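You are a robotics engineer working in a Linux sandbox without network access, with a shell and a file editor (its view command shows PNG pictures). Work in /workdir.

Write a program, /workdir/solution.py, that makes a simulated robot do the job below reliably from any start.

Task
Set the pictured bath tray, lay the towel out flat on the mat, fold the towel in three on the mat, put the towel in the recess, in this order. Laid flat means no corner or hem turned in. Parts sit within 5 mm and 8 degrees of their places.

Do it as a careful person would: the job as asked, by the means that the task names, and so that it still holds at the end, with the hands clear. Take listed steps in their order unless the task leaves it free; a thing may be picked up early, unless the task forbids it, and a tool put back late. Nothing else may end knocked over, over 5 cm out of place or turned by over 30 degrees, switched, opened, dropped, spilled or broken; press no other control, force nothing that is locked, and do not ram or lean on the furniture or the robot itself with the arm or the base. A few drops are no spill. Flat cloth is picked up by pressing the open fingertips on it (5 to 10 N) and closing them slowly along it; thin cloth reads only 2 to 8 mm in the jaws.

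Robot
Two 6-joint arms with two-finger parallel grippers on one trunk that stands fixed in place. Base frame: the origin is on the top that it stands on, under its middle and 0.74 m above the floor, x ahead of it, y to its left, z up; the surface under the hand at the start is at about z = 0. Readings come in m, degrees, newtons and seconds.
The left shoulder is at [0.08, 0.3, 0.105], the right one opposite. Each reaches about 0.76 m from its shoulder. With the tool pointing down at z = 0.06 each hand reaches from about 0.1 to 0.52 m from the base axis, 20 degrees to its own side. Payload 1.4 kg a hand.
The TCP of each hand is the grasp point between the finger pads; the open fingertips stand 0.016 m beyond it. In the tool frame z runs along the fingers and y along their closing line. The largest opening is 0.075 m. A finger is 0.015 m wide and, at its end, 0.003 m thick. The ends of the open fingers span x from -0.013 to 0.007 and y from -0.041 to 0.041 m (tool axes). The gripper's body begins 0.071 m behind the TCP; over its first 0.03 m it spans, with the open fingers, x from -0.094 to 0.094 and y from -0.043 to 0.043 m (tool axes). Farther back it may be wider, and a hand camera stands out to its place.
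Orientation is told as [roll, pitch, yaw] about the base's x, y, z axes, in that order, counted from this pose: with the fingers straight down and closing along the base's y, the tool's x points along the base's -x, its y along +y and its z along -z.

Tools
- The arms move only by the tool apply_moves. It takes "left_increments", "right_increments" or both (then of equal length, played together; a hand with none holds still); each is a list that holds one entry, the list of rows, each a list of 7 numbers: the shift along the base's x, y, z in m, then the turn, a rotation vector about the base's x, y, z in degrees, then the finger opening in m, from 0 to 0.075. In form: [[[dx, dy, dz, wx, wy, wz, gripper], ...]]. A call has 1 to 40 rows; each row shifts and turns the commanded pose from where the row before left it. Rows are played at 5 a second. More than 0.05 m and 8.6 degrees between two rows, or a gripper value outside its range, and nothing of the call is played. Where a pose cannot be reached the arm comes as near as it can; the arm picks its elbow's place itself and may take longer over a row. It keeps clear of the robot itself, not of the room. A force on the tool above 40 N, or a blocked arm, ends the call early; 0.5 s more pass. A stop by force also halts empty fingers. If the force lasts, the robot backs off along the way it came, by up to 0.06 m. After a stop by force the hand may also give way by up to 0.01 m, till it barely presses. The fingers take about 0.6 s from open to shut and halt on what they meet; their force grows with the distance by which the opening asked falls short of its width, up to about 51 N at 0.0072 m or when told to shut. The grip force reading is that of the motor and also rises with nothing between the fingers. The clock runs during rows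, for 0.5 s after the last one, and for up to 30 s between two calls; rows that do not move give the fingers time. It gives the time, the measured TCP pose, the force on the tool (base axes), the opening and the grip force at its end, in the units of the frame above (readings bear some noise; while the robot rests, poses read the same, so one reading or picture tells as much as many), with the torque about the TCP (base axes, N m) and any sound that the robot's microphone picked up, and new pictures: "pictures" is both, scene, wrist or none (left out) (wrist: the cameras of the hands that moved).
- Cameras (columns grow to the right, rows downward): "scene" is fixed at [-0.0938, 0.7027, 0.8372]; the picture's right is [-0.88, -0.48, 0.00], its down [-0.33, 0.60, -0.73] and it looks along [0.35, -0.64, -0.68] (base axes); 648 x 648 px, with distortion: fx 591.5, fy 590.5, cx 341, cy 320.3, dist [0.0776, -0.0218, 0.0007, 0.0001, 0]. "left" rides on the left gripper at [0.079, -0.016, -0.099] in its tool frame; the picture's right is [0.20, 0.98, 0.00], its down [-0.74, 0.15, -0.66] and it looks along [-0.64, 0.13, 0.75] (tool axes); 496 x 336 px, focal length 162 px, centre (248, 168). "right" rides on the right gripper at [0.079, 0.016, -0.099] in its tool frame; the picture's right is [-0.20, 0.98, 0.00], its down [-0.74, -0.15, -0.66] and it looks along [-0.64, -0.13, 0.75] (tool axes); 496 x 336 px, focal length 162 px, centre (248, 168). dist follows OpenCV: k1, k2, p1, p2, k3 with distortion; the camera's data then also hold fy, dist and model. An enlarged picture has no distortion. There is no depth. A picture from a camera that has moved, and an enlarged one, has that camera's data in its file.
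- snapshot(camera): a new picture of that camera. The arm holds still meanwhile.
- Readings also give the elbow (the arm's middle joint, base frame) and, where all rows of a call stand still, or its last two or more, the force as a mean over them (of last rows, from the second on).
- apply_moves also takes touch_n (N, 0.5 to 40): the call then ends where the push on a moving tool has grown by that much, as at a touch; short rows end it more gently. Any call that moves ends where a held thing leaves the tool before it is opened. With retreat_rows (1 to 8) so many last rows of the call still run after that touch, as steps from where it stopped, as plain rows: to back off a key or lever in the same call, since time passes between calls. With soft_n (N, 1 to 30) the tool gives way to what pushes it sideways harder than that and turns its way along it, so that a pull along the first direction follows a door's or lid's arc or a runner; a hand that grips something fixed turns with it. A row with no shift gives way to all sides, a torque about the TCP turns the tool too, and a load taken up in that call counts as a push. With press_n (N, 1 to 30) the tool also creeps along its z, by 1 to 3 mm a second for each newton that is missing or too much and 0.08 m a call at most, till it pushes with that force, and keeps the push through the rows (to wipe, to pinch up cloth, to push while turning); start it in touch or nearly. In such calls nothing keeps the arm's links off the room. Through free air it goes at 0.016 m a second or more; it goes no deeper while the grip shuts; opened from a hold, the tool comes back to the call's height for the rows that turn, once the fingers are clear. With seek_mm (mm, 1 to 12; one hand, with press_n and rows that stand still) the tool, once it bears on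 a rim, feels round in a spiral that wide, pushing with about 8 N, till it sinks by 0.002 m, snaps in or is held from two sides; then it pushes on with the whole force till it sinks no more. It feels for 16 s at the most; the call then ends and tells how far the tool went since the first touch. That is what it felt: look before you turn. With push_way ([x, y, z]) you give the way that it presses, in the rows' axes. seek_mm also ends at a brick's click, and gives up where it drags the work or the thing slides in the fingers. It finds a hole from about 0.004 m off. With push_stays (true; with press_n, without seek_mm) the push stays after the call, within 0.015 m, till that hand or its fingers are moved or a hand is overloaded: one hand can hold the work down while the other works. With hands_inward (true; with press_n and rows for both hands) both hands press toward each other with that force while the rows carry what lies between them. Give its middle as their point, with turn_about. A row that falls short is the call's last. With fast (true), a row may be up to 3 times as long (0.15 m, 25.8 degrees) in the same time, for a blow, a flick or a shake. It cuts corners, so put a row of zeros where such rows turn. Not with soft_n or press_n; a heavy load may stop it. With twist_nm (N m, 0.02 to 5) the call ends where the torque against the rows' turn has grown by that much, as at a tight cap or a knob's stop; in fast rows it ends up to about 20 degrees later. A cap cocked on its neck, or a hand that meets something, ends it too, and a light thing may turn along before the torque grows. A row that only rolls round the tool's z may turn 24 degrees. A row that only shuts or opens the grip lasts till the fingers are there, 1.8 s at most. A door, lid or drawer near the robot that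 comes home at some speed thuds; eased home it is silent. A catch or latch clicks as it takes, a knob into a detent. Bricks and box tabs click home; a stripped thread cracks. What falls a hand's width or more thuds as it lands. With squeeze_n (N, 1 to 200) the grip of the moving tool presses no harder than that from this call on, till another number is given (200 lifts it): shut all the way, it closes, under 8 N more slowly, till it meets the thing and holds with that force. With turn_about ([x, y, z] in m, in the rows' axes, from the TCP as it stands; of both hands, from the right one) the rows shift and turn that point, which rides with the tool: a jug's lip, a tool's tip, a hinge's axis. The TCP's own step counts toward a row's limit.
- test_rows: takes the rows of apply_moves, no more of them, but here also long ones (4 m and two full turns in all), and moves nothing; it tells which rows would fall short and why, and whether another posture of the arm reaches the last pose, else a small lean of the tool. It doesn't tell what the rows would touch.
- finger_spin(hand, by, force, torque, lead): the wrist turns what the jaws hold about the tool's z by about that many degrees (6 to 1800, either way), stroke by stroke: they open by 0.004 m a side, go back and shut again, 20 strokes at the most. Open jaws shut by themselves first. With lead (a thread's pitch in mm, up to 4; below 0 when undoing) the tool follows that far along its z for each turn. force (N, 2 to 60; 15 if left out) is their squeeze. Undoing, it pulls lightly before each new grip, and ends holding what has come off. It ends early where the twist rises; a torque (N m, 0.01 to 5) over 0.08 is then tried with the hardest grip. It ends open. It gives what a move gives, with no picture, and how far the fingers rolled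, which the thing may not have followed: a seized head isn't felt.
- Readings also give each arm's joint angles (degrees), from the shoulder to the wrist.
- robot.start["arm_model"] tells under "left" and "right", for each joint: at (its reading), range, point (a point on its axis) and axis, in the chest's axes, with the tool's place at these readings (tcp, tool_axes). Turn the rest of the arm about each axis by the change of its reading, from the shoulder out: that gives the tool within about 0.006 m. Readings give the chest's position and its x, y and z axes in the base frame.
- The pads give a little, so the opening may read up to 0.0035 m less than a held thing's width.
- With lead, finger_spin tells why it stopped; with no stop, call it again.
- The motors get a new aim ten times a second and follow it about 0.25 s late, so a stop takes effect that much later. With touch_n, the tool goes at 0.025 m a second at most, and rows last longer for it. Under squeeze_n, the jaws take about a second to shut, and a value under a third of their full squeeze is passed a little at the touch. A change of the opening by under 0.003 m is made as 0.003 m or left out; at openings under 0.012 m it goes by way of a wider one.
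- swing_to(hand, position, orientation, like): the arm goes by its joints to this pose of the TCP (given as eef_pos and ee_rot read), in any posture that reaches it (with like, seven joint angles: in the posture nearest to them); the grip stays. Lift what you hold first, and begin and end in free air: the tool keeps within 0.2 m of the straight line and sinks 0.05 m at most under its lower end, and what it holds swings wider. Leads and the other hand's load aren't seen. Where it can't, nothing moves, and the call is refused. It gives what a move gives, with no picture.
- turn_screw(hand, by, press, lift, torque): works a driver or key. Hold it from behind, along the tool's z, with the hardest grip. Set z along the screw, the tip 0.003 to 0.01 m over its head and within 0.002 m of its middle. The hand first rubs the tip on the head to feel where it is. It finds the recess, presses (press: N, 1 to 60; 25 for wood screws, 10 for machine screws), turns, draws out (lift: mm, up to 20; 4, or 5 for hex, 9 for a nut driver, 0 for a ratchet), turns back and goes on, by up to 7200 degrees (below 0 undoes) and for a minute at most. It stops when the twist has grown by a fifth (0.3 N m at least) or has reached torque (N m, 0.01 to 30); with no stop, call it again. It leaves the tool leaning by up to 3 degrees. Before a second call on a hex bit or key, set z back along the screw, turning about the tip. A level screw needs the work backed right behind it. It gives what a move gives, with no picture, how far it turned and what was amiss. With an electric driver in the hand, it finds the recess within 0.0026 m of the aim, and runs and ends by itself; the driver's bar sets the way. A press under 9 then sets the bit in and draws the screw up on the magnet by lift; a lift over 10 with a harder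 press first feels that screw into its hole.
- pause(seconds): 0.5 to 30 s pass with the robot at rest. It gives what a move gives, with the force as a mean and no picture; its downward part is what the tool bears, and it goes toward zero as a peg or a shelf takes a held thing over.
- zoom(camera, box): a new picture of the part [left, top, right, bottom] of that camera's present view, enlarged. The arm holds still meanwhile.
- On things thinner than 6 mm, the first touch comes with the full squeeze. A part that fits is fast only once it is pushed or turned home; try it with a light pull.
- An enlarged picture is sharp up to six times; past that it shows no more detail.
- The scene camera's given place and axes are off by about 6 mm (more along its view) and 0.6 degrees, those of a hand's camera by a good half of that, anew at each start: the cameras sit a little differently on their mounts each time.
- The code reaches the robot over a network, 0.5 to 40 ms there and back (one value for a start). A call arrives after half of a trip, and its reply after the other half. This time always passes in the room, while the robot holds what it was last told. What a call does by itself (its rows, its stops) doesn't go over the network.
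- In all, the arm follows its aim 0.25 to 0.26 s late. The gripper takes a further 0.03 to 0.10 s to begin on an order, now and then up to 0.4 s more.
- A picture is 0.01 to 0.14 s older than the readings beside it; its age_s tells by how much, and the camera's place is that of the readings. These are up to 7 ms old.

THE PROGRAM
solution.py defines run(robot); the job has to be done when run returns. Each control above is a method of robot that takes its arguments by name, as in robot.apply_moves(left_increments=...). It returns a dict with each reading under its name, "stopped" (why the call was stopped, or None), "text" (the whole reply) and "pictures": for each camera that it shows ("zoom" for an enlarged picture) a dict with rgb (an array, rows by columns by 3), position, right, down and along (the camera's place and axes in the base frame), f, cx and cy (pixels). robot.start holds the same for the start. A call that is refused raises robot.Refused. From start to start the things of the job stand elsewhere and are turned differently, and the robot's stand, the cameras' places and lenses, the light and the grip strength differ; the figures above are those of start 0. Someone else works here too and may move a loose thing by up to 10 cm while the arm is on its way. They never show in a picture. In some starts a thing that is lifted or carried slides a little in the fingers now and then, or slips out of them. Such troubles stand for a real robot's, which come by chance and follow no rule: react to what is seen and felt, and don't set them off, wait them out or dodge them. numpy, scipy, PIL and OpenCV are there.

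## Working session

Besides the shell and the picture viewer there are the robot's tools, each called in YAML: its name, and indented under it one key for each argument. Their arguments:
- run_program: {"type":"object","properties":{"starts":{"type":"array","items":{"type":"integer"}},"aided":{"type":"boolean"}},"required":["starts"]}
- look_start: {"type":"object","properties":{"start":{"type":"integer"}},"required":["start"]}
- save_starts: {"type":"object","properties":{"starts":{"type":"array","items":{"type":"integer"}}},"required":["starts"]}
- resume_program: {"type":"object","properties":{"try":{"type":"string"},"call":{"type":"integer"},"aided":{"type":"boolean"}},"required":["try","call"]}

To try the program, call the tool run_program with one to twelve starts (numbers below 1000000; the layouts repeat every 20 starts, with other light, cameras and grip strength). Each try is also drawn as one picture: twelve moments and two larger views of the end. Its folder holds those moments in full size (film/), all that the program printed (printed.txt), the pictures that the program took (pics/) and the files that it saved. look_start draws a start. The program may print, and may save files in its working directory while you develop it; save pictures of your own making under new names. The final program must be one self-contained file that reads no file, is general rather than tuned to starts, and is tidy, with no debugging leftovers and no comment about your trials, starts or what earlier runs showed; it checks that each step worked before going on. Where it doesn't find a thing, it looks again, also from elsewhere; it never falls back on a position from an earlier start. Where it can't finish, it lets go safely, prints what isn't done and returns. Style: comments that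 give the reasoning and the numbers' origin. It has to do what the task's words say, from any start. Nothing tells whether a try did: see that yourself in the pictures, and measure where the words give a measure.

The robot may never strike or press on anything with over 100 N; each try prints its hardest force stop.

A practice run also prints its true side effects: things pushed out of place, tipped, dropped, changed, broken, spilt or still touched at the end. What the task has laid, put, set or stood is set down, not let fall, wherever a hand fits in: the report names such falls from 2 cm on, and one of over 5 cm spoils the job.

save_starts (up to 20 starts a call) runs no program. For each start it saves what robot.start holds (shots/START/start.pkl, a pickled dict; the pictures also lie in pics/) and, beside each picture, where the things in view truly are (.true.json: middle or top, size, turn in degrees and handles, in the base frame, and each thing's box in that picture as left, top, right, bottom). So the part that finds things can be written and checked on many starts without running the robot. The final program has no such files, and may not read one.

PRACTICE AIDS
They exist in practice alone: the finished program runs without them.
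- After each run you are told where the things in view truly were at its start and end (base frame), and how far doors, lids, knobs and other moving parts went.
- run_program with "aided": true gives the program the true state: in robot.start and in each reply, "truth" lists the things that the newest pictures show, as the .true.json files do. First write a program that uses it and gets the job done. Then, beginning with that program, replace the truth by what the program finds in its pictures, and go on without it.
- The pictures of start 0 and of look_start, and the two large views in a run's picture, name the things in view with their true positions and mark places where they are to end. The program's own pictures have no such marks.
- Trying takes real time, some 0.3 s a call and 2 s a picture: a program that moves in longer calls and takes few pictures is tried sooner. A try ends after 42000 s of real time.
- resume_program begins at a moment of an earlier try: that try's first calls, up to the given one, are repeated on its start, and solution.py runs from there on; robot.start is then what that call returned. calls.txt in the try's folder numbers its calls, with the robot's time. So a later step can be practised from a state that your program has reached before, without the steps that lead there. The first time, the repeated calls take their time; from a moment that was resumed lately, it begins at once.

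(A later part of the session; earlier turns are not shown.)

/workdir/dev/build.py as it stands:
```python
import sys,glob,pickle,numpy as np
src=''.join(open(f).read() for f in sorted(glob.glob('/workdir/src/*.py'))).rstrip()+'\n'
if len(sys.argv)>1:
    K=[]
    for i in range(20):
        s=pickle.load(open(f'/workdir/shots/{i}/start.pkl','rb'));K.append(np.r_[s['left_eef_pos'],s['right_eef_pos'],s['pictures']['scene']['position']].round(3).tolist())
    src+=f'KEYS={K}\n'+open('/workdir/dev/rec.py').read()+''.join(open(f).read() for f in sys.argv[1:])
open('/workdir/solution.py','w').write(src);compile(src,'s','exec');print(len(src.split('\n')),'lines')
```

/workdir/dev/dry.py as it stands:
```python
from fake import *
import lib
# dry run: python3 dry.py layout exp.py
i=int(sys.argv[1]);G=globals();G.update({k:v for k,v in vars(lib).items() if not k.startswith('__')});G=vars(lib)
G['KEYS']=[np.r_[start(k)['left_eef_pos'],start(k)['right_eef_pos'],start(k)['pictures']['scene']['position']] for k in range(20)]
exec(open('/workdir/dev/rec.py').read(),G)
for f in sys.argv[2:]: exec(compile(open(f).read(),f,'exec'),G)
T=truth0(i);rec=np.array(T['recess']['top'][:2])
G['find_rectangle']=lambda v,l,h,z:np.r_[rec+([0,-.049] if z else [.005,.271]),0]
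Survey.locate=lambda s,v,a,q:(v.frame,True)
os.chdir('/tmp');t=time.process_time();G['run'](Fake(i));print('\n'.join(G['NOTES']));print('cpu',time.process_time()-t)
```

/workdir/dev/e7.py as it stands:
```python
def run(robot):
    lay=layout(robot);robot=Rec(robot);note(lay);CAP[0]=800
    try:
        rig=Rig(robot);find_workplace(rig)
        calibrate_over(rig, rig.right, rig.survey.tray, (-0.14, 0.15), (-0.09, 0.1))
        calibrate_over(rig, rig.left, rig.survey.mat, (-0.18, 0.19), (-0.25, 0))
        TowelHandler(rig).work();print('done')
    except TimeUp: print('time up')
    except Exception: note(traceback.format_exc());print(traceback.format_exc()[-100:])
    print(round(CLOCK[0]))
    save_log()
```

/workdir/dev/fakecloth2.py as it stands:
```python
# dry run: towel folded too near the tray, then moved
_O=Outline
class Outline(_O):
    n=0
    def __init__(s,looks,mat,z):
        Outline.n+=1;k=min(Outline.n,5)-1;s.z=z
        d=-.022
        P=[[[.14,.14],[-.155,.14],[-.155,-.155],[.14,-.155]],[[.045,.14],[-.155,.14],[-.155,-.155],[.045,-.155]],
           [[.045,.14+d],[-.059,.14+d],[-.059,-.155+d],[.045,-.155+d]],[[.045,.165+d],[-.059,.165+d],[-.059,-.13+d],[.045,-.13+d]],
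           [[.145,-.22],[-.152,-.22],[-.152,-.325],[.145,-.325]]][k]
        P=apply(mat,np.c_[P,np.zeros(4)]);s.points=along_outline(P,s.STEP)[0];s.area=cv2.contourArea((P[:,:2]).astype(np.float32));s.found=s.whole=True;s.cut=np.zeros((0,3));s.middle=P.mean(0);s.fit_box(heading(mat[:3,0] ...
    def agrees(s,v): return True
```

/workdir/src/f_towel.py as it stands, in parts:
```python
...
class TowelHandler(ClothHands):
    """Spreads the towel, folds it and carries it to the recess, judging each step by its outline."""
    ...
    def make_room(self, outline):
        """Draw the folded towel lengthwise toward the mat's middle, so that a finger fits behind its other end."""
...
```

```bash
cd /workdir/dev; cat > e12.py <<'EOF'
# force make_room once before the first carry (every other layout)
_carry=TowelHandler.carry
def carry(self,outline):
    if not getattr(self,'forced',False):
        self.forced=True
        return self.make_room(outline)
    return _carry(self,outline)
TowelHandler.carry=carry
EOF
cat e8.py; cd ..; python3 dev/build.py dev/e7.py dev/e12.py; cd dev; timeout 500 python3 dry.py 13 /workdir/dev/e7.py /workdir/dev/fakecloth2.py /workdir/dev/e12.py 2>&1 | grep -E "done|TROUBLE|Error|Trace|FLAT|FOLDED|make room|carry|fold |cpu|tow " | cut -c1-160
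```

```text
job=run
def run(robot):
    lay=layout(robot);robot=Rec(robot);note(lay)
    try: job(robot)
    except TimeUp: print('time up')
    except Exception: note(traceback.format_exc());print(traceback.format_exc()[-200:])
    print(round(CLOCK[0]))
    save_log()
3152 lines
done
[22 44s] FLAT
[22 44s] fold 1 0.295 0.207
[46 75s] fold -1 0.2 0.103
[81 110s] FOLDED
[81 110s] make room left
[95 132s]   carry -90 1.9
cpu 10.840817444
```

run_program:
  starts: [82,83,89,78,85,87,88,90,91,92,94,96]
  aided: true

```text
start 82: the program ran to its end; ended at 736 s after 432 calls; force stops 0; side effects: none; picture: runs/027_start82/film.png
truly, at the start (base frame, m): bath oil bottle middle [0.275, -0.555, 0.044], turned -115.0 degrees; lotion bottle middle [0.537, -0.455, 0.044], turned -139.0 degrees; mouthwash bottle middle [0.454, -0.454, 0.044], turned 95.0 degrees; cotton bud tub middle [0.39, -0.412, 0.038], turned -68.0 degrees; tub lid middle [0.064, -0.482, 0.009], turned 164.0 degrees; soap dish middle [0.601, -0.561, 0.009], turned -143.0 degrees; soap bar middle [0.218, -0.467, 0.011], turned -33.0 degrees; towel middle [0.402, 0.363, 0.023], its own corners [[0.483, 0.435, 0.003], [0.475, 0.297, 0.003], [0.342, 0.248, 0.003], [0.415, 0.455, 0.004]], 25% lying open; mat top [0.36, 0.085, 0.0], turned -90.0 degrees; recess top [0.355, -0.186, 0.006], turned -90.0 degrees; shampoo miniature middle [0.339, -0.614, 0.039], turned -44.0 degrees; comb carton middle [0.284, -0.66, 0.009], turned -84.0 degrees; soap carton middle [0.22, -0.684, 0.01], turned -87.0 degrees; bath tray middle [0.355, -0.235, 0.012], turned -90.0 degrees; toothbrush carton middle [0.402, -0.702, 0.01], turned -75.0 degrees; face wipes pack middle [0.485, -0.632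, 0.009], turned 0.0 degrees
truly, at the end (base frame, m): bath oil bottle middle [0.275, -0.555, 0.044], turned -115.0 degrees; lotion bottle middle [0.537, -0.455, 0.044], turned -139.0 degrees; mouthwash bottle middle [0.454, -0.454, 0.044], turned 95.0 degrees; cotton bud tub middle [0.39, -0.412, 0.038], turned -68.0 degrees; tub lid middle [0.064, -0.482, 0.009], turned 164.0 degrees; soap dish middle [0.601, -0.561, 0.009], turned -143.0 degrees; soap bar middle [0.218, -0.467, 0.011], turned -33.0 degrees; towel middle [0.353, -0.186, 0.018], its own corners [[0.499, -0.204, 0.027], [0.213, -0.193, 0.024], [0.216, -0.209, 0.033], [0.502, -0.208, 0.042]], 32% lying open; mat top [0.36, 0.085, 0.0], turned -90.0 degrees; recess top [0.355, -0.186, 0.006], turned -90.0 degrees; bath tray middle [0.355, -0.235, 0.012], turned -90.0 degrees; shampoo miniature middle [0.339, -0.614, 0.039], turned -44.0 degrees; bath tray leaflet middle [0.635, -0.2, 0.133], turned -90.0 degrees; light switch rocker middle [0.735, 0.2, 0.403], turned to 7.0 degrees (shut -7.0, open 7.0); comb carton middle [0.284, -0.66, 0.009], turned -84.0 degrees
truly, parts that move: light switch rocker turns from -7 (shut) to 7 (open) degrees: 7 at the start, 7 to 7 on the way, 7 at the end
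done
736

start 83: the program ran to its end; ended at 289 s after 164 calls; force stops 0; side effects: none; picture: runs/027_start83/film.png
truly, at the start (base frame, m): bath oil bottle middle [0.49, -0.45, 0.044], turned -169.0 degrees; lotion bottle middle [0.627, -0.465, 0.044], turned -156.0 degrees; mouthwash bottle middle [0.116, -0.522, 0.044], turned -79.0 degrees; cotton bud tub middle [0.194, -0.531, 0.038], turned 162.0 degrees; tub lid middle [0.394, -0.462, 0.009], turned 99.0 degrees; soap dish middle [0.308, -0.427, 0.009], turned -6.0 degrees; soap bar middle [0.208, -0.444, 0.011], turned 166.0 degrees; towel middle [0.345, 0.466, 0.018], its own corners [[0.457, 0.513, 0.003], [0.428, 0.39, 0.003], [0.256, 0.335, 0.003], [0.328, 0.598, 0.003]], 40% lying open; mat top [0.36, 0.085, 0.0], turned -90.0 degrees; recess top [0.355, -0.186, 0.006], turned -90.0 degrees; shampoo miniature middle [0.339, -0.614, 0.039], turned -44.0 degrees; comb carton middle [0.284, -0.66, 0.009], turned -84.0 degrees; soap carton middle [0.22, -0.684, 0.01], turned -87.0 degrees; bath tray middle [0.355, -0.235, 0.012], turned -90.0 degrees; toothbrush carton middle [0.402, -0.702, 0.01], turned -75.0 degrees; face wipes pack middle [0.485, -0.632, 0.009], turned 0.0 degrees
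truly, at the end (base frame, m): bath oil bottle middle [0.49, -0.45, 0.044], turned -169.0 degrees; lotion bottle middle [0.627, -0.465, 0.044], turned -156.0 degrees; mouthwash bottle middle [0.116, -0.522, 0.044], turned -79.0 degrees; cotton bud tub middle [0.194, -0.531, 0.038], turned 162.0 degrees; tub lid middle [0.394, -0.462, 0.009], turned 99.0 degrees; soap dish middle [0.308, -0.427, 0.009], turned -6.0 degrees; soap bar middle [0.208, -0.444, 0.011], turned 166.0 degrees; towel middle [0.363, -0.191, 0.015], its own corners [[0.501, -0.145, 0.017], [0.212, -0.158, 0.019], [0.229, -0.24, 0.031], [0.511, -0.223, 0.03]], 35% lying open; mat top [0.36, 0.085, 0.0], turned -90.0 degrees; recess top [0.355, -0.186, 0.006], turned -90.0 degrees; bath tray middle [0.355, -0.235, 0.012], turned -90.0 degrees; shampoo miniature middle [0.339, -0.614, 0.039], turned -44.0 degrees; bath tray leaflet middle [0.635, -0.2, 0.133], turned -90.0 degrees; light switch rocker middle [0.735, 0.2, 0.403], turned to 7.0 degrees (shut -7.0, open 7.0); comb carton middle [0.284, -0.66, 0.009], turned -84.0 degrees; face wipes pack middle [0.485, -0.632, 0.009], turned 0.0 degrees
truly, parts that move: light switch rocker turns from -7 (shut) to 7 (open) degrees: 7 at the start, 7 to 7 on the way, 7 at the end
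done
289

start 89: the program ran to its end; ended at 801 s after 431 calls; force stops 0; side effects: none; picture: runs/027_start89/film.png
truly, at the start (base frame, m): bath oil bottle middle [0.433, -0.308, 0.044], turned -37.0 degrees; lotion bottle middle [0.212, -0.326, 0.044], turned 40.0 degrees; mouthwash bottle middle [0.556, -0.356, 0.044], turned -9.0 degrees; cotton bud tub middle [0.47, -0.418, 0.038], turned 97.0 degrees; tub lid middle [0.27, -0.412, 0.009], turned 128.0 degrees; soap dish middle [0.33, -0.327, 0.009], turned -5.0 degrees; soap bar middle [0.152, -0.485, 0.011], turned -11.0 degrees; towel middle [0.473, 0.549, 0.022], its own corners [[0.579, 0.553, 0.003], [0.5, 0.461, 0.003], [0.394, 0.44, 0.015], [0.516, 0.637, 0.003]], 26% lying open; mat top [0.36, 0.185, 0.0], turned -90.0 degrees; recess top [0.355, -0.086, 0.006], turned -90.0 degrees; shampoo miniature middle [0.339, -0.514, 0.039], turned -44.0 degrees; comb carton middle [0.284, -0.56, 0.009], turned -84.0 degrees; soap carton middle [0.22, -0.584, 0.01], turned -87.0 degrees; toothbrush carton middle [0.402, -0.602, 0.01], turned -75.0 degrees; face wipes pack middle [0.485, -0.532, 0.009], turned 0.0 degrees; toothbrush carton middle [0.358, -0.685, 0.01], turned -80.0 degrees
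truly, at the end (base frame, m): bath oil bottle middle [0.433, -0.308, 0.044], turned -37.0 degrees; lotion bottle middle [0.212, -0.326, 0.044], turned 40.0 degrees; mouthwash bottle middle [0.556, -0.356, 0.044], turned -9.0 degrees; cotton bud tub middle [0.47, -0.418, 0.038], turned 97.0 degrees; tub lid middle [0.27, -0.412, 0.009], turned 128.0 degrees; soap dish middle [0.33, -0.327, 0.009], turned -5.0 degrees; soap bar middle [0.152, -0.485, 0.011], turned -11.0 degrees; towel middle [0.378, 0.202, 0.01], its own corners [[0.409, 0.349, 0.022], [0.325, 0.336, 0.012], [0.355, 0.067, 0.014], [0.43, 0.067, 0.029]], 37% lying open; mat top [0.36, 0.185, 0.0], turned -90.0 degrees; recess top [0.355, -0.086, 0.006], turned -90.0 degrees; bath tray middle [0.355, -0.135, 0.012], turned -90.0 degrees; shampoo miniature middle [0.339, -0.514, 0.039], turned -44.0 degrees; comb carton middle [0.284, -0.56, 0.009], turned -84.0 degrees; soap carton middle [0.22, -0.584, 0.01], turned -87.0 degrees; face wipes pack middle [0.485, -0.532, 0.009], turned 0.0 degrees; toothbrush carton middle [0.402, -0.602, 0.01], turned -75.0 degrees
truly, parts that move: light switch rocker turns from -7 (shut) to 7 (open) degrees: 7 at the start, 7 to 7 on the way, 7 at the end
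time up
801

start 78: the program ran to its end; ended at 422 s after 263 calls; force stops 0; side effects: none; picture: runs/027_start78/film.png
truly, at the start (base frame, m): bath oil bottle middle [0.367, -0.477, 0.044], turned 30.0 degrees; lotion bottle middle [0.554, -0.487, 0.044], turned -160.0 degrees; mouthwash bottle middle [0.259, -0.407, 0.044], turned -178.0 degrees; cotton bud tub middle [0.268, -0.559, 0.038], turned 46.0 degrees; tub lid middle [0.46, -0.444, 0.009], turned -57.0 degrees; soap dish middle [0.083, -0.5, 0.009], turned -149.0 degrees; soap bar middle [0.19, -0.406, 0.011], turned -98.0 degrees; towel middle [0.464, 0.448, 0.02], its own corners [[0.569, 0.46, 0.003], [0.495, 0.361, 0.003], [0.413, 0.317, 0.019], [0.508, 0.543, 0.003]], 29% lying open; mat top [0.36, 0.085, 0.0], turned -90.0 degrees; recess top [0.355, -0.186, 0.006], turned -90.0 degrees; shampoo miniature middle [0.339, -0.614, 0.039], turned -44.0 degrees; comb carton middle [0.284, -0.66, 0.009], turned -84.0 degrees; soap carton middle [0.22, -0.684, 0.01], turned -87.0 degrees; bath tray middle [0.355, -0.235, 0.012], turned -90.0 degrees; toothbrush carton middle [0.402, -0.702, 0.01], turned -75.0 degrees; face wipes pack middle [0.485, -0.632, 0.009], turned 0.0 degrees
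truly, at the end (base frame, m): bath oil bottle middle [0.367, -0.477, 0.044], turned 30.0 degrees; mouthwash bottle middle [0.259, -0.407, 0.044], turned -178.0 degrees; cotton bud tub middle [0.268, -0.559, 0.038], turned 46.0 degrees; tub lid middle [0.46, -0.444, 0.009], turned -57.0 degrees; soap dish middle [0.083, -0.5, 0.009], turned -149.0 degrees; soap bar middle [0.19, -0.406, 0.011], turned -98.0 degrees; towel middle [0.389, 0.031, 0.006], its own corners [[0.534, 0.16, 0.003], [0.482, -0.109, 0.032], [0.217, -0.082, 0.015], [0.47, 0.048, 0.009]], 67% lying open; mat top [0.36, 0.085, 0.0], turned -90.0 degrees; recess top [0.355, -0.186, 0.006], turned -90.0 degrees; bath tray leaflet middle [0.635, -0.2, 0.133], turned -90.0 degrees; bath tray middle [0.355, -0.235, 0.012], turned -90.0 degrees
truly, parts that move: light switch rocker turns from -7 (shut) to 7 (open) degrees: 7 at the start, 7 to 7 on the way, 7 at the end
7, in look
    raise Trouble("the towel was not found")
<run_path>.Trouble: the towel was not found

422

start 85: the program ran to its end; ended at 458 s after 272 calls; force stops 0; side effects: none; picture: runs/027_start85/film.png
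truly, at the start (base frame, m): bath oil bottle middle [0.273, -0.487, 0.044], turned 130.0 degrees; lotion bottle middle [0.5, -0.556, 0.044], turned 78.0 degrees; mouthwash bottle middle [0.329, -0.446, 0.044], turned 24.0 degrees; cotton bud tub middle [0.297, -0.554, 0.038], turned 79.0 degrees; tub lid middle [0.166, -0.52, 0.009], turned 162.0 degrees; soap dish middle [0.422, -0.479, 0.009], turned 112.0 degrees; soap bar middle [0.24, -0.41, 0.011], turned 92.0 degrees; towel middle [0.473, 0.364, 0.024], its own corners [[0.559, 0.435, 0.003], [0.565, 0.324, 0.003], [0.464, 0.245, 0.01], [0.448, 0.457, 0.003]], 26% lying open; mat top [0.36, 0.085, 0.0], turned -90.0 degrees; recess top [0.355, -0.186, 0.006], turned -90.0 degrees; soap carton middle [0.22, -0.684, 0.01], turned -87.0 degrees; comb carton middle [0.284, -0.66, 0.009], turned -84.0 degrees; shampoo miniature middle [0.339, -0.614, 0.039], turned -44.0 degrees; face wipes pack middle [0.23, -0.8, 0.009], turned -90.0 degrees; toothbrush carton middle [0.402, -0.702, 0.01], turned -75.0 degrees; toothbrush carton middle [0.358, -0.785, 0.01], turned -80.0 degrees
truly, at the end (base frame, m): bath oil bottle middle [0.273, -0.487, 0.044], turned 130.0 degrees; lotion bottle middle [0.5, -0.556, 0.044], turned 78.0 degrees; mouthwash bottle middle [0.329, -0.446, 0.044], turned 24.0 degrees; cotton bud tub middle [0.297, -0.554, 0.038], turned 79.0 degrees; tub lid middle [0.166, -0.52, 0.009], turned 162.0 degrees; soap dish middle [0.422, -0.479, 0.009], turned 112.0 degrees; soap bar middle [0.24, -0.41, 0.011], turned 92.0 degrees; towel middle [0.362, -0.185, 0.016], its own corners [[0.507, -0.148, 0.016], [0.217, -0.142, 0.019], [0.219, -0.224, 0.029], [0.503, -0.232, 0.038]], 34% lying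 open; mat top [0.36, 0.085, 0.0], turned -90.0 degrees; recess top [0.355, -0.186, 0.006], turned -90.0 degrees; bath tray middle [0.355, -0.235, 0.012], turned -90.0 degrees; shampoo miniature middle [0.339, -0.614, 0.039], turned -44.0 degrees; bath tray leaflet middle [0.635, -0.2, 0.133], turned -90.0 degrees; light switch rocker middle [0.735, 0.2, 0.403], turned to 7.0 degrees (shut -7.0, open 7.0); comb carton middle [0.284, -0.66, 0.009], turned -84.0 degrees
truly, parts that move: light switch rocker turns from -7 (shut) to 7 (open) degrees: 7 at the start, 7 to 7 on the way, 7 at the end
done
458

start 87: the program ran to its end; ended at 331 s after 193 calls; force stops 0; side effects: none; picture: runs/027_start87/film.png
truly, at the start (base frame, m): bath oil bottle middle [0.614, -0.495, 0.044], turned -116.0 degrees; lotion bottle middle [0.507, -0.466, 0.044], turned -119.0 degrees; mouthwash bottle middle [0.435, -0.552, 0.044], turned -141.0 degrees; cotton bud tub middle [0.443, -0.446, 0.038], turned 39.0 degrees; tub lid middle [0.193, -0.412, 0.009], turned 137.0 degrees; soap dish middle [0.333, -0.47, 0.009], turned -20.0 degrees; soap bar middle [0.054, -0.497, 0.011], turned 79.0 degrees; towel middle [0.396, 0.475, 0.018], its own corners [[0.495, 0.538, 0.003], [0.487, 0.408, 0.003], [0.322, 0.353, 0.003], [0.339, 0.603, 0.003]], 39% lying open; mat top [0.36, 0.085, 0.0], turned -90.0 degrees; recess top [0.355, -0.186, 0.006], turned -90.0 degrees; shampoo miniature middle [0.339, -0.614, 0.039], turned -44.0 degrees; comb carton middle [0.284, -0.66, 0.009], turned -84.0 degrees; soap carton middle [0.22, -0.684, 0.01], turned -87.0 degrees; bath tray middle [0.355, -0.235, 0.012], turned -90.0 degrees; toothbrush carton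 middle [0.402, -0.702, 0.01], turned -75.0 degrees; face wipes pack middle [0.485, -0.632, 0.009], turned 0.0 degrees
truly, at the end (base frame, m): bath oil bottle middle [0.614, -0.495, 0.044], turned -116.0 degrees; lotion bottle middle [0.507, -0.466, 0.044], turned -119.0 degrees; mouthwash bottle middle [0.435, -0.552, 0.044], turned -141.0 degrees; cotton bud tub middle [0.443, -0.446, 0.038], turned 39.0 degrees; tub lid middle [0.193, -0.412, 0.009], turned 137.0 degrees; soap dish middle [0.333, -0.47, 0.009], turned -20.0 degrees; soap bar middle [0.054, -0.497, 0.011], turned 79.0 degrees; towel middle [0.358, -0.188, 0.015], its own corners [[0.5, -0.236, 0.032], [0.504, -0.147, 0.017], [0.215, -0.149, 0.022], [0.21, -0.221, 0.031]], 35% lying open; mat top [0.36, 0.085, 0.0], turned -90.0 degrees; recess top [0.355, -0.186, 0.006], turned -90.0 degrees; bath tray middle [0.355, -0.235, 0.012], turned -90.0 degrees; shampoo miniature middle [0.339, -0.614, 0.039], turned -44.0 degrees; bath tray leaflet middle [0.635, -0.2, 0.133], turned -90.0 degrees; light switch rocker middle [0.735, 0.2, 0.403], turned to 7.0 degrees (shut -7.0, open 7.0); comb carton middle [0.284, -0.66, 0.009], turned -84.0 degrees
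truly, parts that move: light switch rocker turns from -7 (shut) to 7 (open) degrees: 7 at the start, 7 to 7 on the way, 7 at the end
done
331

start 88: the program ran to its end; ended at 463 s after 279 calls; force stops 0; side effects: none; picture: runs/027_start88/film.png
truly, at the start (base frame, m): bath oil bottle middle [0.193, -0.521, 0.044], turned -51.0 degrees; lotion bottle middle [0.48, -0.536, 0.044], turned 116.0 degrees; mouthwash bottle middle [0.284, -0.456, 0.044], turned -152.0 degrees; cotton bud tub middle [0.57, -0.47, 0.038], turned -131.0 degrees; tub lid middle [0.38, -0.482, 0.009], turned -2.0 degrees; soap dish middle [0.425, -0.414, 0.009], turned 179.0 degrees; soap bar middle [0.224, -0.44, 0.011], turned -103.0 degrees; towel middle [0.403, 0.432, 0.018], its own corners [[0.505, 0.491, 0.003], [0.483, 0.357, 0.003], [0.325, 0.304, 0.003], [0.373, 0.562, 0.004]], 36% lying open; mat top [0.36, 0.085, 0.0], turned -90.0 degrees; recess top [0.355, -0.186, 0.006], turned -90.0 degrees; shampoo miniature middle [0.339, -0.614, 0.039], turned -44.0 degrees; comb carton middle [0.284, -0.66, 0.009], turned -84.0 degrees; soap carton middle [0.22, -0.684, 0.01], turned -87.0 degrees; bath tray middle [0.355, -0.235, 0.012], turned -90.0 degrees; toothbrush carton middle [0.402, -0.702, 0.01], turned -75.0 degrees; face wipes pack middle [0.485, -0.632, 0.009], turned 0.0 degrees
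truly, at the end (base frame, m): bath oil bottle middle [0.193, -0.521, 0.044], turned -51.0 degrees; lotion bottle middle [0.48, -0.536, 0.044], turned 116.0 degrees; mouthwash bottle middle [0.284, -0.456, 0.044], turned -152.0 degrees; cotton bud tub middle [0.57, -0.47, 0.038], turned -131.0 degrees; tub lid middle [0.38, -0.482, 0.009], turned -2.0 degrees; soap dish middle [0.425, -0.414, 0.009], turned 179.0 degrees; soap bar middle [0.224, -0.44, 0.011], turned -103.0 degrees; towel middle [0.365, -0.194, 0.016], its own corners [[0.504, -0.235, 0.029], [0.508, -0.148, 0.017], [0.216, -0.157, 0.021], [0.215, -0.229, 0.033]], 35% lying open; mat top [0.36, 0.085, 0.0], turned -90.0 degrees; recess top [0.355, -0.186, 0.006], turned -90.0 degrees; bath tray middle [0.355, -0.235, 0.012], turned -90.0 degrees; shampoo miniature middle [0.339, -0.614, 0.039], turned -44.0 degrees; bath tray leaflet middle [0.635, -0.2, 0.133], turned -90.0 degrees; comb carton middle [0.284, -0.66, 0.009], turned -84.0 degrees
truly, parts that move: light switch rocker turns from -7 (shut) to 7 (open) degrees: 7 at the start, 7 to 7 on the way, 7 at the end
done
463

start 90: the program ran to its end; ended at 346 s after 210 calls; force stops 0; side effects: none; picture: runs/027_start90/film.png
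truly, at the start (base frame, m): bath oil bottle middle [0.466, -0.536, 0.044], turned -151.0 degrees; lotion bottle middle [0.286, -0.406, 0.044], turned 89.0 degrees; mouthwash bottle middle [0.415, -0.42, 0.044], turned -81.0 degrees; cotton bud tub middle [0.389, -0.515, 0.038], turned -40.0 degrees; tub lid middle [0.303, -0.473, 0.009], turned -128.0 degrees; soap dish middle [0.551, -0.483, 0.009], turned 53.0 degrees; soap bar middle [0.213, -0.479, 0.011], turned -152.0 degrees; towel middle [0.353, 0.34, 0.023], its own corners [[0.427, 0.411, 0.003], [0.426, 0.273, 0.003], [0.291, 0.228, 0.003], [0.326, 0.461, 0.015]], 24% lying open; mat top [0.36, 0.085, 0.0], turned -90.0 degrees; recess top [0.355, -0.186, 0.006], turned -90.0 degrees; shampoo miniature middle [0.339, -0.614, 0.039], turned -44.0 degrees; soap carton middle [0.22, -0.684, 0.01], turned -87.0 degrees; comb carton middle [0.284, -0.66, 0.009], turned -84.0 degrees; face wipes pack middle [0.23, -0.8, 0.009], turned -90.0 degrees; toothbrush carton middle [0.402, -0.702, 0.01], turned -75.0 degrees; bath tray middle [0.355, -0.235, 0.012], turned -90.0 degrees
truly, at the end (base frame, m): bath oil bottle middle [0.466, -0.536, 0.044], turned -151.0 degrees; lotion bottle middle [0.286, -0.406, 0.044], turned 89.0 degrees; mouthwash bottle middle [0.415, -0.42, 0.044], turned -81.0 degrees; cotton bud tub middle [0.389, -0.515, 0.038], turned -40.0 degrees; tub lid middle [0.303, -0.473, 0.009], turned -128.0 degrees; soap dish middle [0.551, -0.483, 0.009], turned 53.0 degrees; soap bar middle [0.213, -0.479, 0.011], turned -152.0 degrees; towel middle [0.365, -0.188, 0.016], its own corners [[0.515, -0.159, 0.015], [0.227, -0.142, 0.019], [0.217, -0.22, 0.036], [0.505, -0.235, 0.031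]], 36% lying open; mat top [0.36, 0.085, 0.0], turned -90.0 degrees; recess top [0.355, -0.186, 0.006], turned -90.0 degrees; bath tray middle [0.355, -0.235, 0.012], turned -90.0 degrees; shampoo miniature middle [0.339, -0.614, 0.039], turned -44.0 degrees; bath tray leaflet middle [0.635, -0.2, 0.133], turned -90.0 degrees; light switch rocker middle [0.735, 0.2, 0.403], turned to 7.0 degrees (shut -7.0, open 7.0); comb carton middle [0.284, -0.66, 0.009], turned -84.0 degrees; face wipes pack middle [0.485, -0.632, 0.009], turned 0.0 degrees
truly, parts that move: light switch rocker turns from -7 (shut) to 7 (open) degrees: 7 at the start, 7 to 7 on the way, 7 at the end
done
346

start 91: the program ran to its end; ended at 394 s after 231 calls; force stops 0; side effects: none; picture: runs/027_start91/film.png
truly, at the start (base frame, m): bath oil bottle middle [0.463, -0.45, 0.044], turned -81.0 degrees; lotion bottle middle [0.648, -0.463, 0.044], turned 20.0 degrees; mouthwash bottle middle [0.342, -0.411, 0.044], turned 135.0 degrees; cotton bud tub middle [0.442, -0.514, 0.038], turned -151.0 degrees; tub lid middle [0.107, -0.478, 0.009], turned -172.0 degrees; soap dish middle [0.215, -0.416, 0.009], turned -163.0 degrees; soap bar middle [0.316, -0.488, 0.011], turned 150.0 degrees; towel middle [0.394, 0.435, 0.017], its own corners [[0.519, 0.463, 0.003], [0.472, 0.355, 0.003], [0.308, 0.306, 0.003], [0.377, 0.567, 0.003]], 39% lying open; mat top [0.36, 0.085, 0.0], turned -90.0 degrees; recess top [0.355, -0.186, 0.006], turned -90.0 degrees; shampoo miniature middle [0.339, -0.614, 0.039], turned -44.0 degrees; comb carton middle [0.284, -0.66, 0.009], turned -84.0 degrees; soap carton middle [0.22, -0.684, 0.01], turned -87.0 degrees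; bath tray middle [0.355, -0.235, 0.012], turned -90.0 degrees; toothbrush carton middle [0.402, -0.702, 0.01], turned -75.0 degrees; face wipes pack middle [0.485, -0.632, 0.009], turned 0.0 degrees
truly, at the end (base frame, m): bath oil bottle middle [0.463, -0.45, 0.044], turned -81.0 degrees; lotion bottle middle [0.648, -0.463, 0.044], turned 20.0 degrees; mouthwash bottle middle [0.342, -0.411, 0.044], turned 135.0 degrees; cotton bud tub middle [0.442, -0.514, 0.038], turned -151.0 degrees; tub lid middle [0.107, -0.478, 0.009], turned -172.0 degrees; soap dish middle [0.215, -0.416, 0.009], turned -163.0 degrees; soap bar middle [0.316, -0.488, 0.011], turned 150.0 degrees; towel middle [0.36, -0.187, 0.016], its own corners [[0.501, -0.153, 0.02], [0.22, -0.144, 0.015], [0.208, -0.221, 0.024], [0.5, -0.225, 0.033]], 35% lying open; mat top [0.36, 0.085, 0.0], turned -90.0 degrees; recess top [0.355, -0.186, 0.006], turned -90.0 degrees; bath tray middle [0.355, -0.235, 0.012], turned -90.0 degrees; shampoo miniature middle [0.339, -0.614, 0.039], turned -44.0 degrees; bath tray leaflet middle [0.635, -0.2, 0.133], turned -90.0 degrees; light switch rocker middle [0.735, 0.2, 0.403], turned to 7.0 degrees (shut -7.0, open 7.0); comb carton middle [0.284, -0.66, 0.009], turned -84.0 degrees
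truly, parts that move: light switch rocker turns from -7 (shut) to 7 (open) degrees: 7 at the start, 7 to 7 on the way, 7 at the end
done
394

start 92: the program ran to its end; ended at 669 s after 407 calls; force stops 0; side effects: none; picture: runs/027_start92/film.png
truly, at the start (base frame, m): bath oil bottle middle [0.147, -0.561, 0.044], turned -70.0 degrees; lotion bottle middle [0.502, -0.445, 0.044], turned -69.0 degrees; mouthwash bottle middle [0.39, -0.511, 0.044], turned 31.0 degrees; cotton bud tub middle [0.473, -0.543, 0.038], turned 107.0 degrees; tub lid middle [0.222, -0.531, 0.009], turned -105.0 degrees; soap dish middle [0.352, -0.412, 0.009], turned 10.0 degrees; soap bar middle [0.256, -0.407, 0.011], turned -37.0 degrees; towel middle [0.434, 0.366, 0.018], its own corners [[0.551, 0.411, 0.003], [0.511, 0.286, 0.003], [0.364, 0.233, 0.003], [0.4, 0.504, 0.003]], 37% lying open; mat top [0.36, 0.085, 0.0], turned -90.0 degrees; recess top [0.355, -0.186, 0.006], turned -90.0 degrees; soap carton middle [0.22, -0.684, 0.01], turned -87.0 degrees; comb carton middle [0.284, -0.66, 0.009], turned -84.0 degrees; shampoo miniature middle [0.339, -0.614, 0.039], turned -44.0 degrees; face wipes pack middle [0.23, -0.8, 0.009], turned -90.0 degrees; toothbrush carton middle [0.402, -0.702, 0.01], turned -75.0 degrees; toothbrush carton middle [0.358, -0.785, 0.01], turned -80.0 degrees
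truly, at the end (base frame, m): bath oil bottle middle [0.147, -0.561, 0.044], turned -70.0 degrees; lotion bottle middle [0.502, -0.445, 0.044], turned -69.0 degrees; mouthwash bottle middle [0.39, -0.511, 0.044], turned 31.0 degrees; cotton bud tub middle [0.473, -0.543, 0.038], turned 107.0 degrees; tub lid middle [0.222, -0.531, 0.009], turned -105.0 degrees; soap dish middle [0.352, -0.412, 0.009], turned 10.0 degrees; soap bar middle [0.256, -0.407, 0.011], turned -37.0 degrees; towel middle [0.36, -0.189, 0.015], its own corners [[0.212, -0.229, 0.026], [0.505, -0.231, 0.027], [0.504, -0.149, 0.018], [0.212, -0.158, 0.021]], 35% lying open; mat top [0.36, 0.085, 0.0], turned -90.0 degrees; recess top [0.355, -0.186, 0.006], turned -90.0 degrees; bath tray middle [0.355, -0.235, 0.012], turned -90.0 degrees; shampoo miniature middle [0.339, -0.614, 0.039], turned -44.0 degrees; bath tray leaflet middle [0.635, -0.2, 0.133], turned -90.0 degrees; light switch rocker middle [0.735, 0.2, 0.403], turned to 7.0 degrees (shut -7.0, open 7.0); comb carton middle [0.284, -0.66, 0.009], turned -84.0 degrees
truly, parts that move: light switch rocker turns from -7 (shut) to 7 (open) degrees: 7 at the start, 7 to 7 on the way, 7 at the end
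done
669

start 94: the program ran to its end; ended at 325 s after 199 calls; force stops 0; side effects: none; picture: runs/027_start94/film.png
truly, at the start (base frame, m): bath oil bottle middle [0.512, -0.503, 0.044], turned -166.0 degrees; lotion bottle middle [0.401, -0.398, 0.044], turned -80.0 degrees; mouthwash bottle middle [0.409, -0.494, 0.044], turned 39.0 degrees; cotton bud tub middle [0.198, -0.408, 0.038], turned 22.0 degrees; tub lid middle [0.127, -0.545, 0.009], turned -9.0 degrees; soap dish middle [0.316, -0.454, 0.009], turned 40.0 degrees; soap bar middle [0.114, -0.476, 0.011], turned 5.0 degrees; towel middle [0.337, 0.457, 0.02], its own corners [[0.435, 0.489, 0.003], [0.387, 0.362, 0.003], [0.23, 0.355, 0.003], [0.383, 0.547, 0.021]], 29% lying open; mat top [0.36, 0.085, 0.0], turned -90.0 degrees; recess top [0.355, -0.186, 0.006], turned -90.0 degrees; shampoo miniature middle [0.339, -0.614, 0.039], turned -44.0 degrees; comb carton middle [0.284, -0.66, 0.009], turned -84.0 degrees; soap carton middle [0.22, -0.684, 0.01], turned -87.0 degrees; bath tray middle [0.355, -0.235, 0.012], turned -90.0 degrees; toothbrush carton middle [0.402, -0.702, 0.01], turned -75.0 degrees; face wipes pack middle [0.485, -0.632, 0.009], turned 0.0 degrees
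truly, at the end (base frame, m): bath oil bottle middle [0.512, -0.503, 0.044], turned -166.0 degrees; lotion bottle middle [0.401, -0.398, 0.044], turned -80.0 degrees; mouthwash bottle middle [0.409, -0.494, 0.044], turned 39.0 degrees; cotton bud tub middle [0.198, -0.408, 0.038], turned 22.0 degrees; tub lid middle [0.127, -0.545, 0.009], turned -9.0 degrees; soap dish middle [0.316, -0.454, 0.009], turned 40.0 degrees; soap bar middle [0.114, -0.476, 0.011], turned 5.0 degrees; towel middle [0.36, -0.189, 0.016], its own corners [[0.217, -0.149, 0.015], [0.211, -0.223, 0.027], [0.504, -0.227, 0.033], [0.505, -0.145, 0.016]], 34% lying open; mat top [0.36, 0.085, 0.0], turned -90.0 degrees; recess top [0.355, -0.186, 0.006], turned -90.0 degrees; bath tray middle [0.355, -0.235, 0.012], turned -90.0 degrees; shampoo miniature middle [0.339, -0.614, 0.039], turned -44.0 degrees; bath tray leaflet middle [0.635, -0.2, 0.133], turned -90.0 degrees; light switch rocker middle [0.735, 0.2, 0.403], turned to 7.0 degrees (shut -7.0, open 7.0); comb carton middle [0.284, -0.66, 0.009], turned -84.0 degrees
truly, parts that move: light switch rocker turns from -7 (shut) to 7 (open) degrees: 7 at the start, 7 to 7 on the way, 7 at the end
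done
325

start 96: the program ran to its end; ended at 313 s after 192 calls; force stops 0; side effects: none; picture: runs/027_start96/film.png
truly, at the start (base frame, m): bath oil bottle middle [0.437, -0.4, 0.044], turned 16.0 degrees; lotion bottle middle [0.405, -0.538, 0.044], turned -19.0 degrees; mouthwash bottle middle [0.57, -0.475, 0.044], turned 57.0 degrees; cotton bud tub middle [0.272, -0.505, 0.038], turned 87.0 degrees; tub lid middle [0.224, -0.601, 0.009], turned -174.0 degrees; soap dish middle [0.327, -0.43, 0.009], turned 2.0 degrees; soap bar middle [0.214, -0.44, 0.011], turned -82.0 degrees; towel middle [0.365, 0.42, 0.019], its own corners [[0.461, 0.48, 0.004], [0.445, 0.339, 0.003], [0.285, 0.313, 0.003], [0.327, 0.552, 0.003]], 37% lying open; mat top [0.36, 0.085, 0.0], turned -90.0 degrees; recess top [0.355, -0.186, 0.006], turned -90.0 degrees; soap carton middle [0.22, -0.684, 0.01], turned -87.0 degrees; comb carton middle [0.284, -0.66, 0.009], turned -84.0 degrees; shampoo miniature middle [0.339, -0.614, 0.039], turned -44.0 degrees; face wipes pack middle [0.23, -0.8, 0.009], turned -90.0 degrees; toothbrush carton middle [0.402, -0.702, 0.01], turned -75.0 degrees; toothbrush carton middle [0.358, -0.785, 0.01], turned -80.0 degrees
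truly, at the end (base frame, m): bath oil bottle middle [0.437, -0.4, 0.044], turned 16.0 degrees; lotion bottle middle [0.405, -0.538, 0.044], turned -19.0 degrees; mouthwash bottle middle [0.57, -0.475, 0.044], turned 57.0 degrees; cotton bud tub middle [0.272, -0.505, 0.038], turned 87.0 degrees; tub lid middle [0.224, -0.601, 0.009], turned -174.0 degrees; soap dish middle [0.327, -0.43, 0.009], turned 2.0 degrees; soap bar middle [0.214, -0.44, 0.011], turned -82.0 degrees; towel middle [0.367, -0.187, 0.016], its own corners [[0.517, -0.216, 0.033], [0.505, -0.144, 0.019], [0.224, -0.143, 0.017], [0.222, -0.224, 0.028]], 35% lying open; mat top [0.36, 0.085, 0.0], turned -90.0 degrees; recess top [0.355, -0.186, 0.006], turned -90.0 degrees; bath tray middle [0.355, -0.235, 0.012], turned -90.0 degrees; shampoo miniature middle [0.339, -0.614, 0.039], turned -44.0 degrees; bath tray leaflet middle [0.635, -0.2, 0.133], turned -90.0 degrees; light switch rocker middle [0.735, 0.2, 0.403], turned to 7.0 degrees (shut -7.0, open 7.0); comb carton middle [0.284, -0.66, 0.009], turned -84.0 degrees
truly, parts that move: light switch rocker turns from -7 (shut) to 7 (open) degrees: 7 at the start, 7 to 7 on the way, 7 at the end
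done
313
```

```bash
cd /workdir/dev; python3 t57.py 027 78 89 82 92 | cut -c1-220 | head -150
```

```text
## 78: <22: 0.27/0.29 144x238 b20 @461,445,-32> <44: 0.36/0.38 162x340 b102 @461,106,27> LAY1(s209F h145 r148) <76: 0.56/0.56 284x277 b148 @358,97,3> !fingers have no hold on towel! <96: 0.55/0.56 277x274 b214 @361,102,3
## 89: <23: 0.25/0.26 148x230 b9 @488,519,-23> <45: 0.36/0.38 151x302 b18 @454,126,-16> LAY-1(s276F h145 r172) <75: 0.34/0.36 135x326 b9 @231,172,8> LAY-1(s301F h145 r172) <104: 0.34/0.36 121x350 b46 @234,167,-2> LAY1(s2
## 82: <22: 0.25/0.25 138x226 b39 @398,354,1> <46: 0.40/0.43 177x278 b17 @451,65,-10> LAY-1(s271F h145 r172) <77: 0.43/0.45 189x353 b34 @267,92,-1> !fingers have no hold on towel! <98: 0.44/0.46 175x359 b29 @273,91,3> !a
## 92: <25: 0.34/0.37 189x268 b206 @431,361,-14> <50: 0.72/0.74 290x278 b50 @447,97,-30> LAY-1(s172F h145 r148) <80: 0.84/0.85 288x293 b8 @329,76,3> TOW1 <104: 0.91/0.91 302x289 b6 @361,78,4> TOW-1 <128: 0.95/0.96 295x29
```

```bash
cd /workdir; tail -40 runs/027_start78/notes.txt | cut -c1-260
```

```text
[236 400s] CUT [('right', 'row 1: the arm would meet the other arm; short by 0.01 m')]
[237 400s] CUT [('right', 'row 1: the arm would meet the other arm; short by 0.01 m')]
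[238 401s] CUT [('right', 'row 1: the arm would meet the other arm; short by 0.01 m')]
[238 401s] TROUBLE a move was cut short
[240 403s] CUT [('right', 'row 1: the arm would meet the other arm; short by 0.008 m')]
[241 404s] CUT [('right', 'row 1: the arm would meet the other arm; short by 0.008 m')]
[242 404s] CUT [('right', 'row 1: the arm would meet the other arm; short by 0.008 m')]
[243 405s] CUT [('right', 'row 1: the arm would meet the other arm; short by 0.01 m')]
[244 406s] CUT [('right', 'row 1: the arm would meet the other arm; short by 0.01 m')]
[245 407s] CUT [('right', 'row 1: the arm would meet the other arm; short by 0.01 m')]
[245 407s] TROUBLE a move was cut short
[247 409s] CUT [('right', 'row 1: the arm would meet the other arm; short by 0.008 m')]
[248 410s] CUT [('right', 'row 1: the arm would meet the other arm; short by 0.008 m')]
[249 410s] CUT [('right', 'row 1: the arm would meet the other arm; short by 0.008 m')]
[250 411s] CUT [('right', 'row 1: the arm would meet the other arm; short by 0.01 m')]
[251 412s] CUT [('right', 'row 1: the arm would meet the other arm; short by 0.011 m')]
[252 413s] CUT [('right', 'row 1: the arm would meet the other arm; short by 0.01 m')]
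[252 413s] TROUBLE a move was cut short
[254 415s] CUT [('right', 'row 1: the arm would meet the other arm; short by 0.008 m')]
[255 416s] CUT [('right', 'row 1: the arm would meet the other arm; short by 0.008 m')]
[256 416s] CUT [('right', 'row 1: the arm would meet the other arm; short by 0.008 m')]
[257 417s] CUT [('right', 'row 1: the arm would meet the other arm; short by 0.01 m')]
[258 418s] CUT [('right', 'row 1: the arm would meet the other arm; short by 0.011 m')]
[259 419s] CUT [('right', 'row 1: the arm would meet the other arm; short by 0.01 m')]
[259 419s] TROUBLE a move was cut short
[261 421s] CUT [('right', 'row 1: the arm would meet the other arm; short by 0.008 m')]
[262 422s] CUT [('right', 'row 1: the arm would meet the other arm; short by 0.008 m')]
[263 422s] CUT [('right', 'row 1: the arm would meet the other arm; short by 0.009 m')]
[263 422s] Traceback (most recent call last):
  File "solution.py", line 3139, in run
    TowelHandler(rig).work();print('done')
    ~~~~~~~~~~~~~~~~~~~~~~^^
  File "solution.py", line 3017, in work
    outline = self.spread()
  File "solution.py", line 2810, in spread
    outline = self.look()
  File "solution.py", line 2457, in look
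    raise Trouble("the towel was not found")
<run_path>.Trouble: the towel was not found
```

```bash
cd /workdir; grep -v "  pair\|  carry" runs/027_start78/notes.txt | cut -c1-330 | sed -n 1,200p | awk -F'[][ ]' '$2>=130 && $2<=215' | head -70
```

```text
[131 264s] pressed l: tip[314. 264.   3.] F[0.8, -1.6, 9.6] w0.0483 r: tip[ 306. -292.  228.] F[-0.6, -0.7, 1.9] w0.053
[132 266s] shut l: tip[315. 262.   4.] F[0.2, 1.2, 10.2] w0.0053 r: tip[ 307. -292.  228.] F[-0.1, -0.1, 1.3] w0.053
[133 268s] unloaded l: tip[316. 263.  26.] F[-0.4, 0.1, -2.9] w0.0045 r: tip[ 307. -292.  228.] F[-0.3, 0.1, 1.2] w0.053
[139 276s] down l: tip[334. 508.   9.] F[0.1, 2.3, 6.4] w0.0045 r: tip[ 307. -292.  227.] F[-1.2, 0.2, 0.3] w0.053
[140 278s] released l: tip[336. 508.   4.] F[1.0, 2.6, 5.9] w0.0527 r: tip[ 307. -292.  227.] F[-0.3, 1.1, 1.2] w0.053
[148 290s] TOWEL True 2 True 0.565 size [0.234 0.339] fill 0.621 blunt 0.0297 short 0.129 at [0.299 0.352] 20 | open 0.59 top 0.029 (336,546,3) (445,293,6) (260,157,3) (358,425,12)
[148 290s] pinch {'left': (array([0.42 , 0.315]), 20, 0, 0.0, 0.048)}
[154 303s] pressed l: tip[421. 316.   3.] F[1.6, -1.4, 8.1] w0.048 r: tip[ 311. -294.  233.] F[-0.8, 0.1, -2.2] w0.053
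[155 306s] shut l: tip[421. 316.   2.] F[0.9, 0.1, 9.0] w0.0037 r: tip[ 311. -294.  233.] F[-1.1, -1.1, -2.0] w0.053
[156 307s] unloaded l: tip[420. 316.  16.] F[-1.2, -1.0, -2.7] w0.0037 r: tip[ 311. -294.  233.] F[-1.7, -0.4, -2.9] w0.053
[162 318s] down l: tip[485. -47.   6.] F[-0.3, -1.6, 1.4] w0.0035 r: tip[ 311. -294.  234.] F[-1.1, 0.1, -1.6] w0.053
[163 319s] released l: tip[494. -58.  12.] F[2.9, -3.6, 5.1] w0.053 r: tip[ 311. -293.  234.] F[-0.9, -0.3, -2.2] w0.053
[171 329s] TOWEL True 2 True 0.66 size [0.283 0.303] fill 0.671 blunt 0.0041 short 0.124 at [0.372 0.067] -5 | open 0.68 top 0.024 (526,189,3) (499,-88,5) (222,-72,19) (473,75,9)
[171 329s] pinch {'left': (array([ 0.471, -0.07 ]), -68, 28, 0.0, 0.048), 'right': (array([ 0.25 , -0.049]), -67, 4, 0.9, 0.048)}
[181 348s] pressed l: tip[476. -76.   6.] F[3.4, -1.9, 4.7] w0.0483 r: tip[247. -48.   5.] F[0.8, -1.0, 9.7] w0.048
[182 350s] shut l: tip[467. -85.   6.] F[4.2, -2.2, 5.4] w0.0037 r: tip[266. -39.   5.] F[-1.4, -3.4, 6.8] w0.008
[183 351s] unloaded l: tip[460. -83.  22.] F[-2.6, 2.0, -1.7] w0.0037 r: tip[261. -47.  20.] F[0.2, -1.0, -1.6] w0.0067
[184 352s] TROUBLE a move was stopped in row 4 (left hand): the arm was blocked (arm near the other arm); the commanded pose is now the measured one
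[191 362s] CUT [('right', 'row 4: the arm would meet the other arm; short by 0.016 m')]
[192 362s] CUT [('right', 'row 1: the arm would meet the other arm; short by 0.007 m')]
[193 363s] CUT [('right', 'row 1: the arm would meet the other arm; short by 0.006 m')]
[194 364s] CUT [('right', 'row 1: the arm would meet the other arm; short by 0.01 m')]
[195 365s] CUT [('right', 'row 1: the arm would meet the other arm; short by 0.01 m')]
[196 366s] CUT [('right', 'row 1: the arm would meet the other arm; short by 0.01 m')]
[196 366s] TROUBLE a move was cut short
[198 368s] CUT [('right', 'row 1: the arm would meet the other arm; short by 0.009 m')]
[199 368s] CUT [('right', 'row 1: the arm would meet the other arm; short by 0.009 m')]
[200 369s] CUT [('right', 'row 1: the arm would meet the other arm; short by 0.008 m')]
[201 370s] CUT [('right', 'row 1: the arm would meet the other arm; short by 0.01 m')]
[202 371s] CUT [('right', 'row 1: the arm would meet the other arm; short by 0.01 m')]
[203 372s] CUT [('right', 'row 1: the arm would meet the other arm; short by 0.011 m')]
[203 372s] TROUBLE a move was cut short
[205 374s] CUT [('right', 'row 1: the arm would meet the other arm; short by 0.008 m')]
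[206 375s] CUT [('right', 'row 1: the arm would meet the other arm; short by 0.007 m')]
[207 375s] CUT [('right', 'row 1: the arm would meet the other arm; short by 0.008 m')]
[208 376s] CUT [('right', 'row 1: the arm would meet the other arm; short by 0.01 m')]
[209 377s] CUT [('right', 'row 1: the arm would meet the other arm; short by 0.01 m')]
[210 378s] CUT [('right', 'row 1: the arm would meet the other arm; short by 0.011 m')]
[210 378s] TROUBLE a move was cut short
[212 380s] CUT [('right', 'row 1: the arm would meet the other arm; short by 0.007 m')]
[213 380s] CUT [('right', 'row 1: the arm would meet the other arm; short by 0.008 m')]
[214 381s] CUT [('right', 'row 1: the arm would meet the other arm; short by 0.008 m')]
[215 382s] CUT [('right', 'row 1: the arm would meet the other arm; short by 0.01 m')]
```

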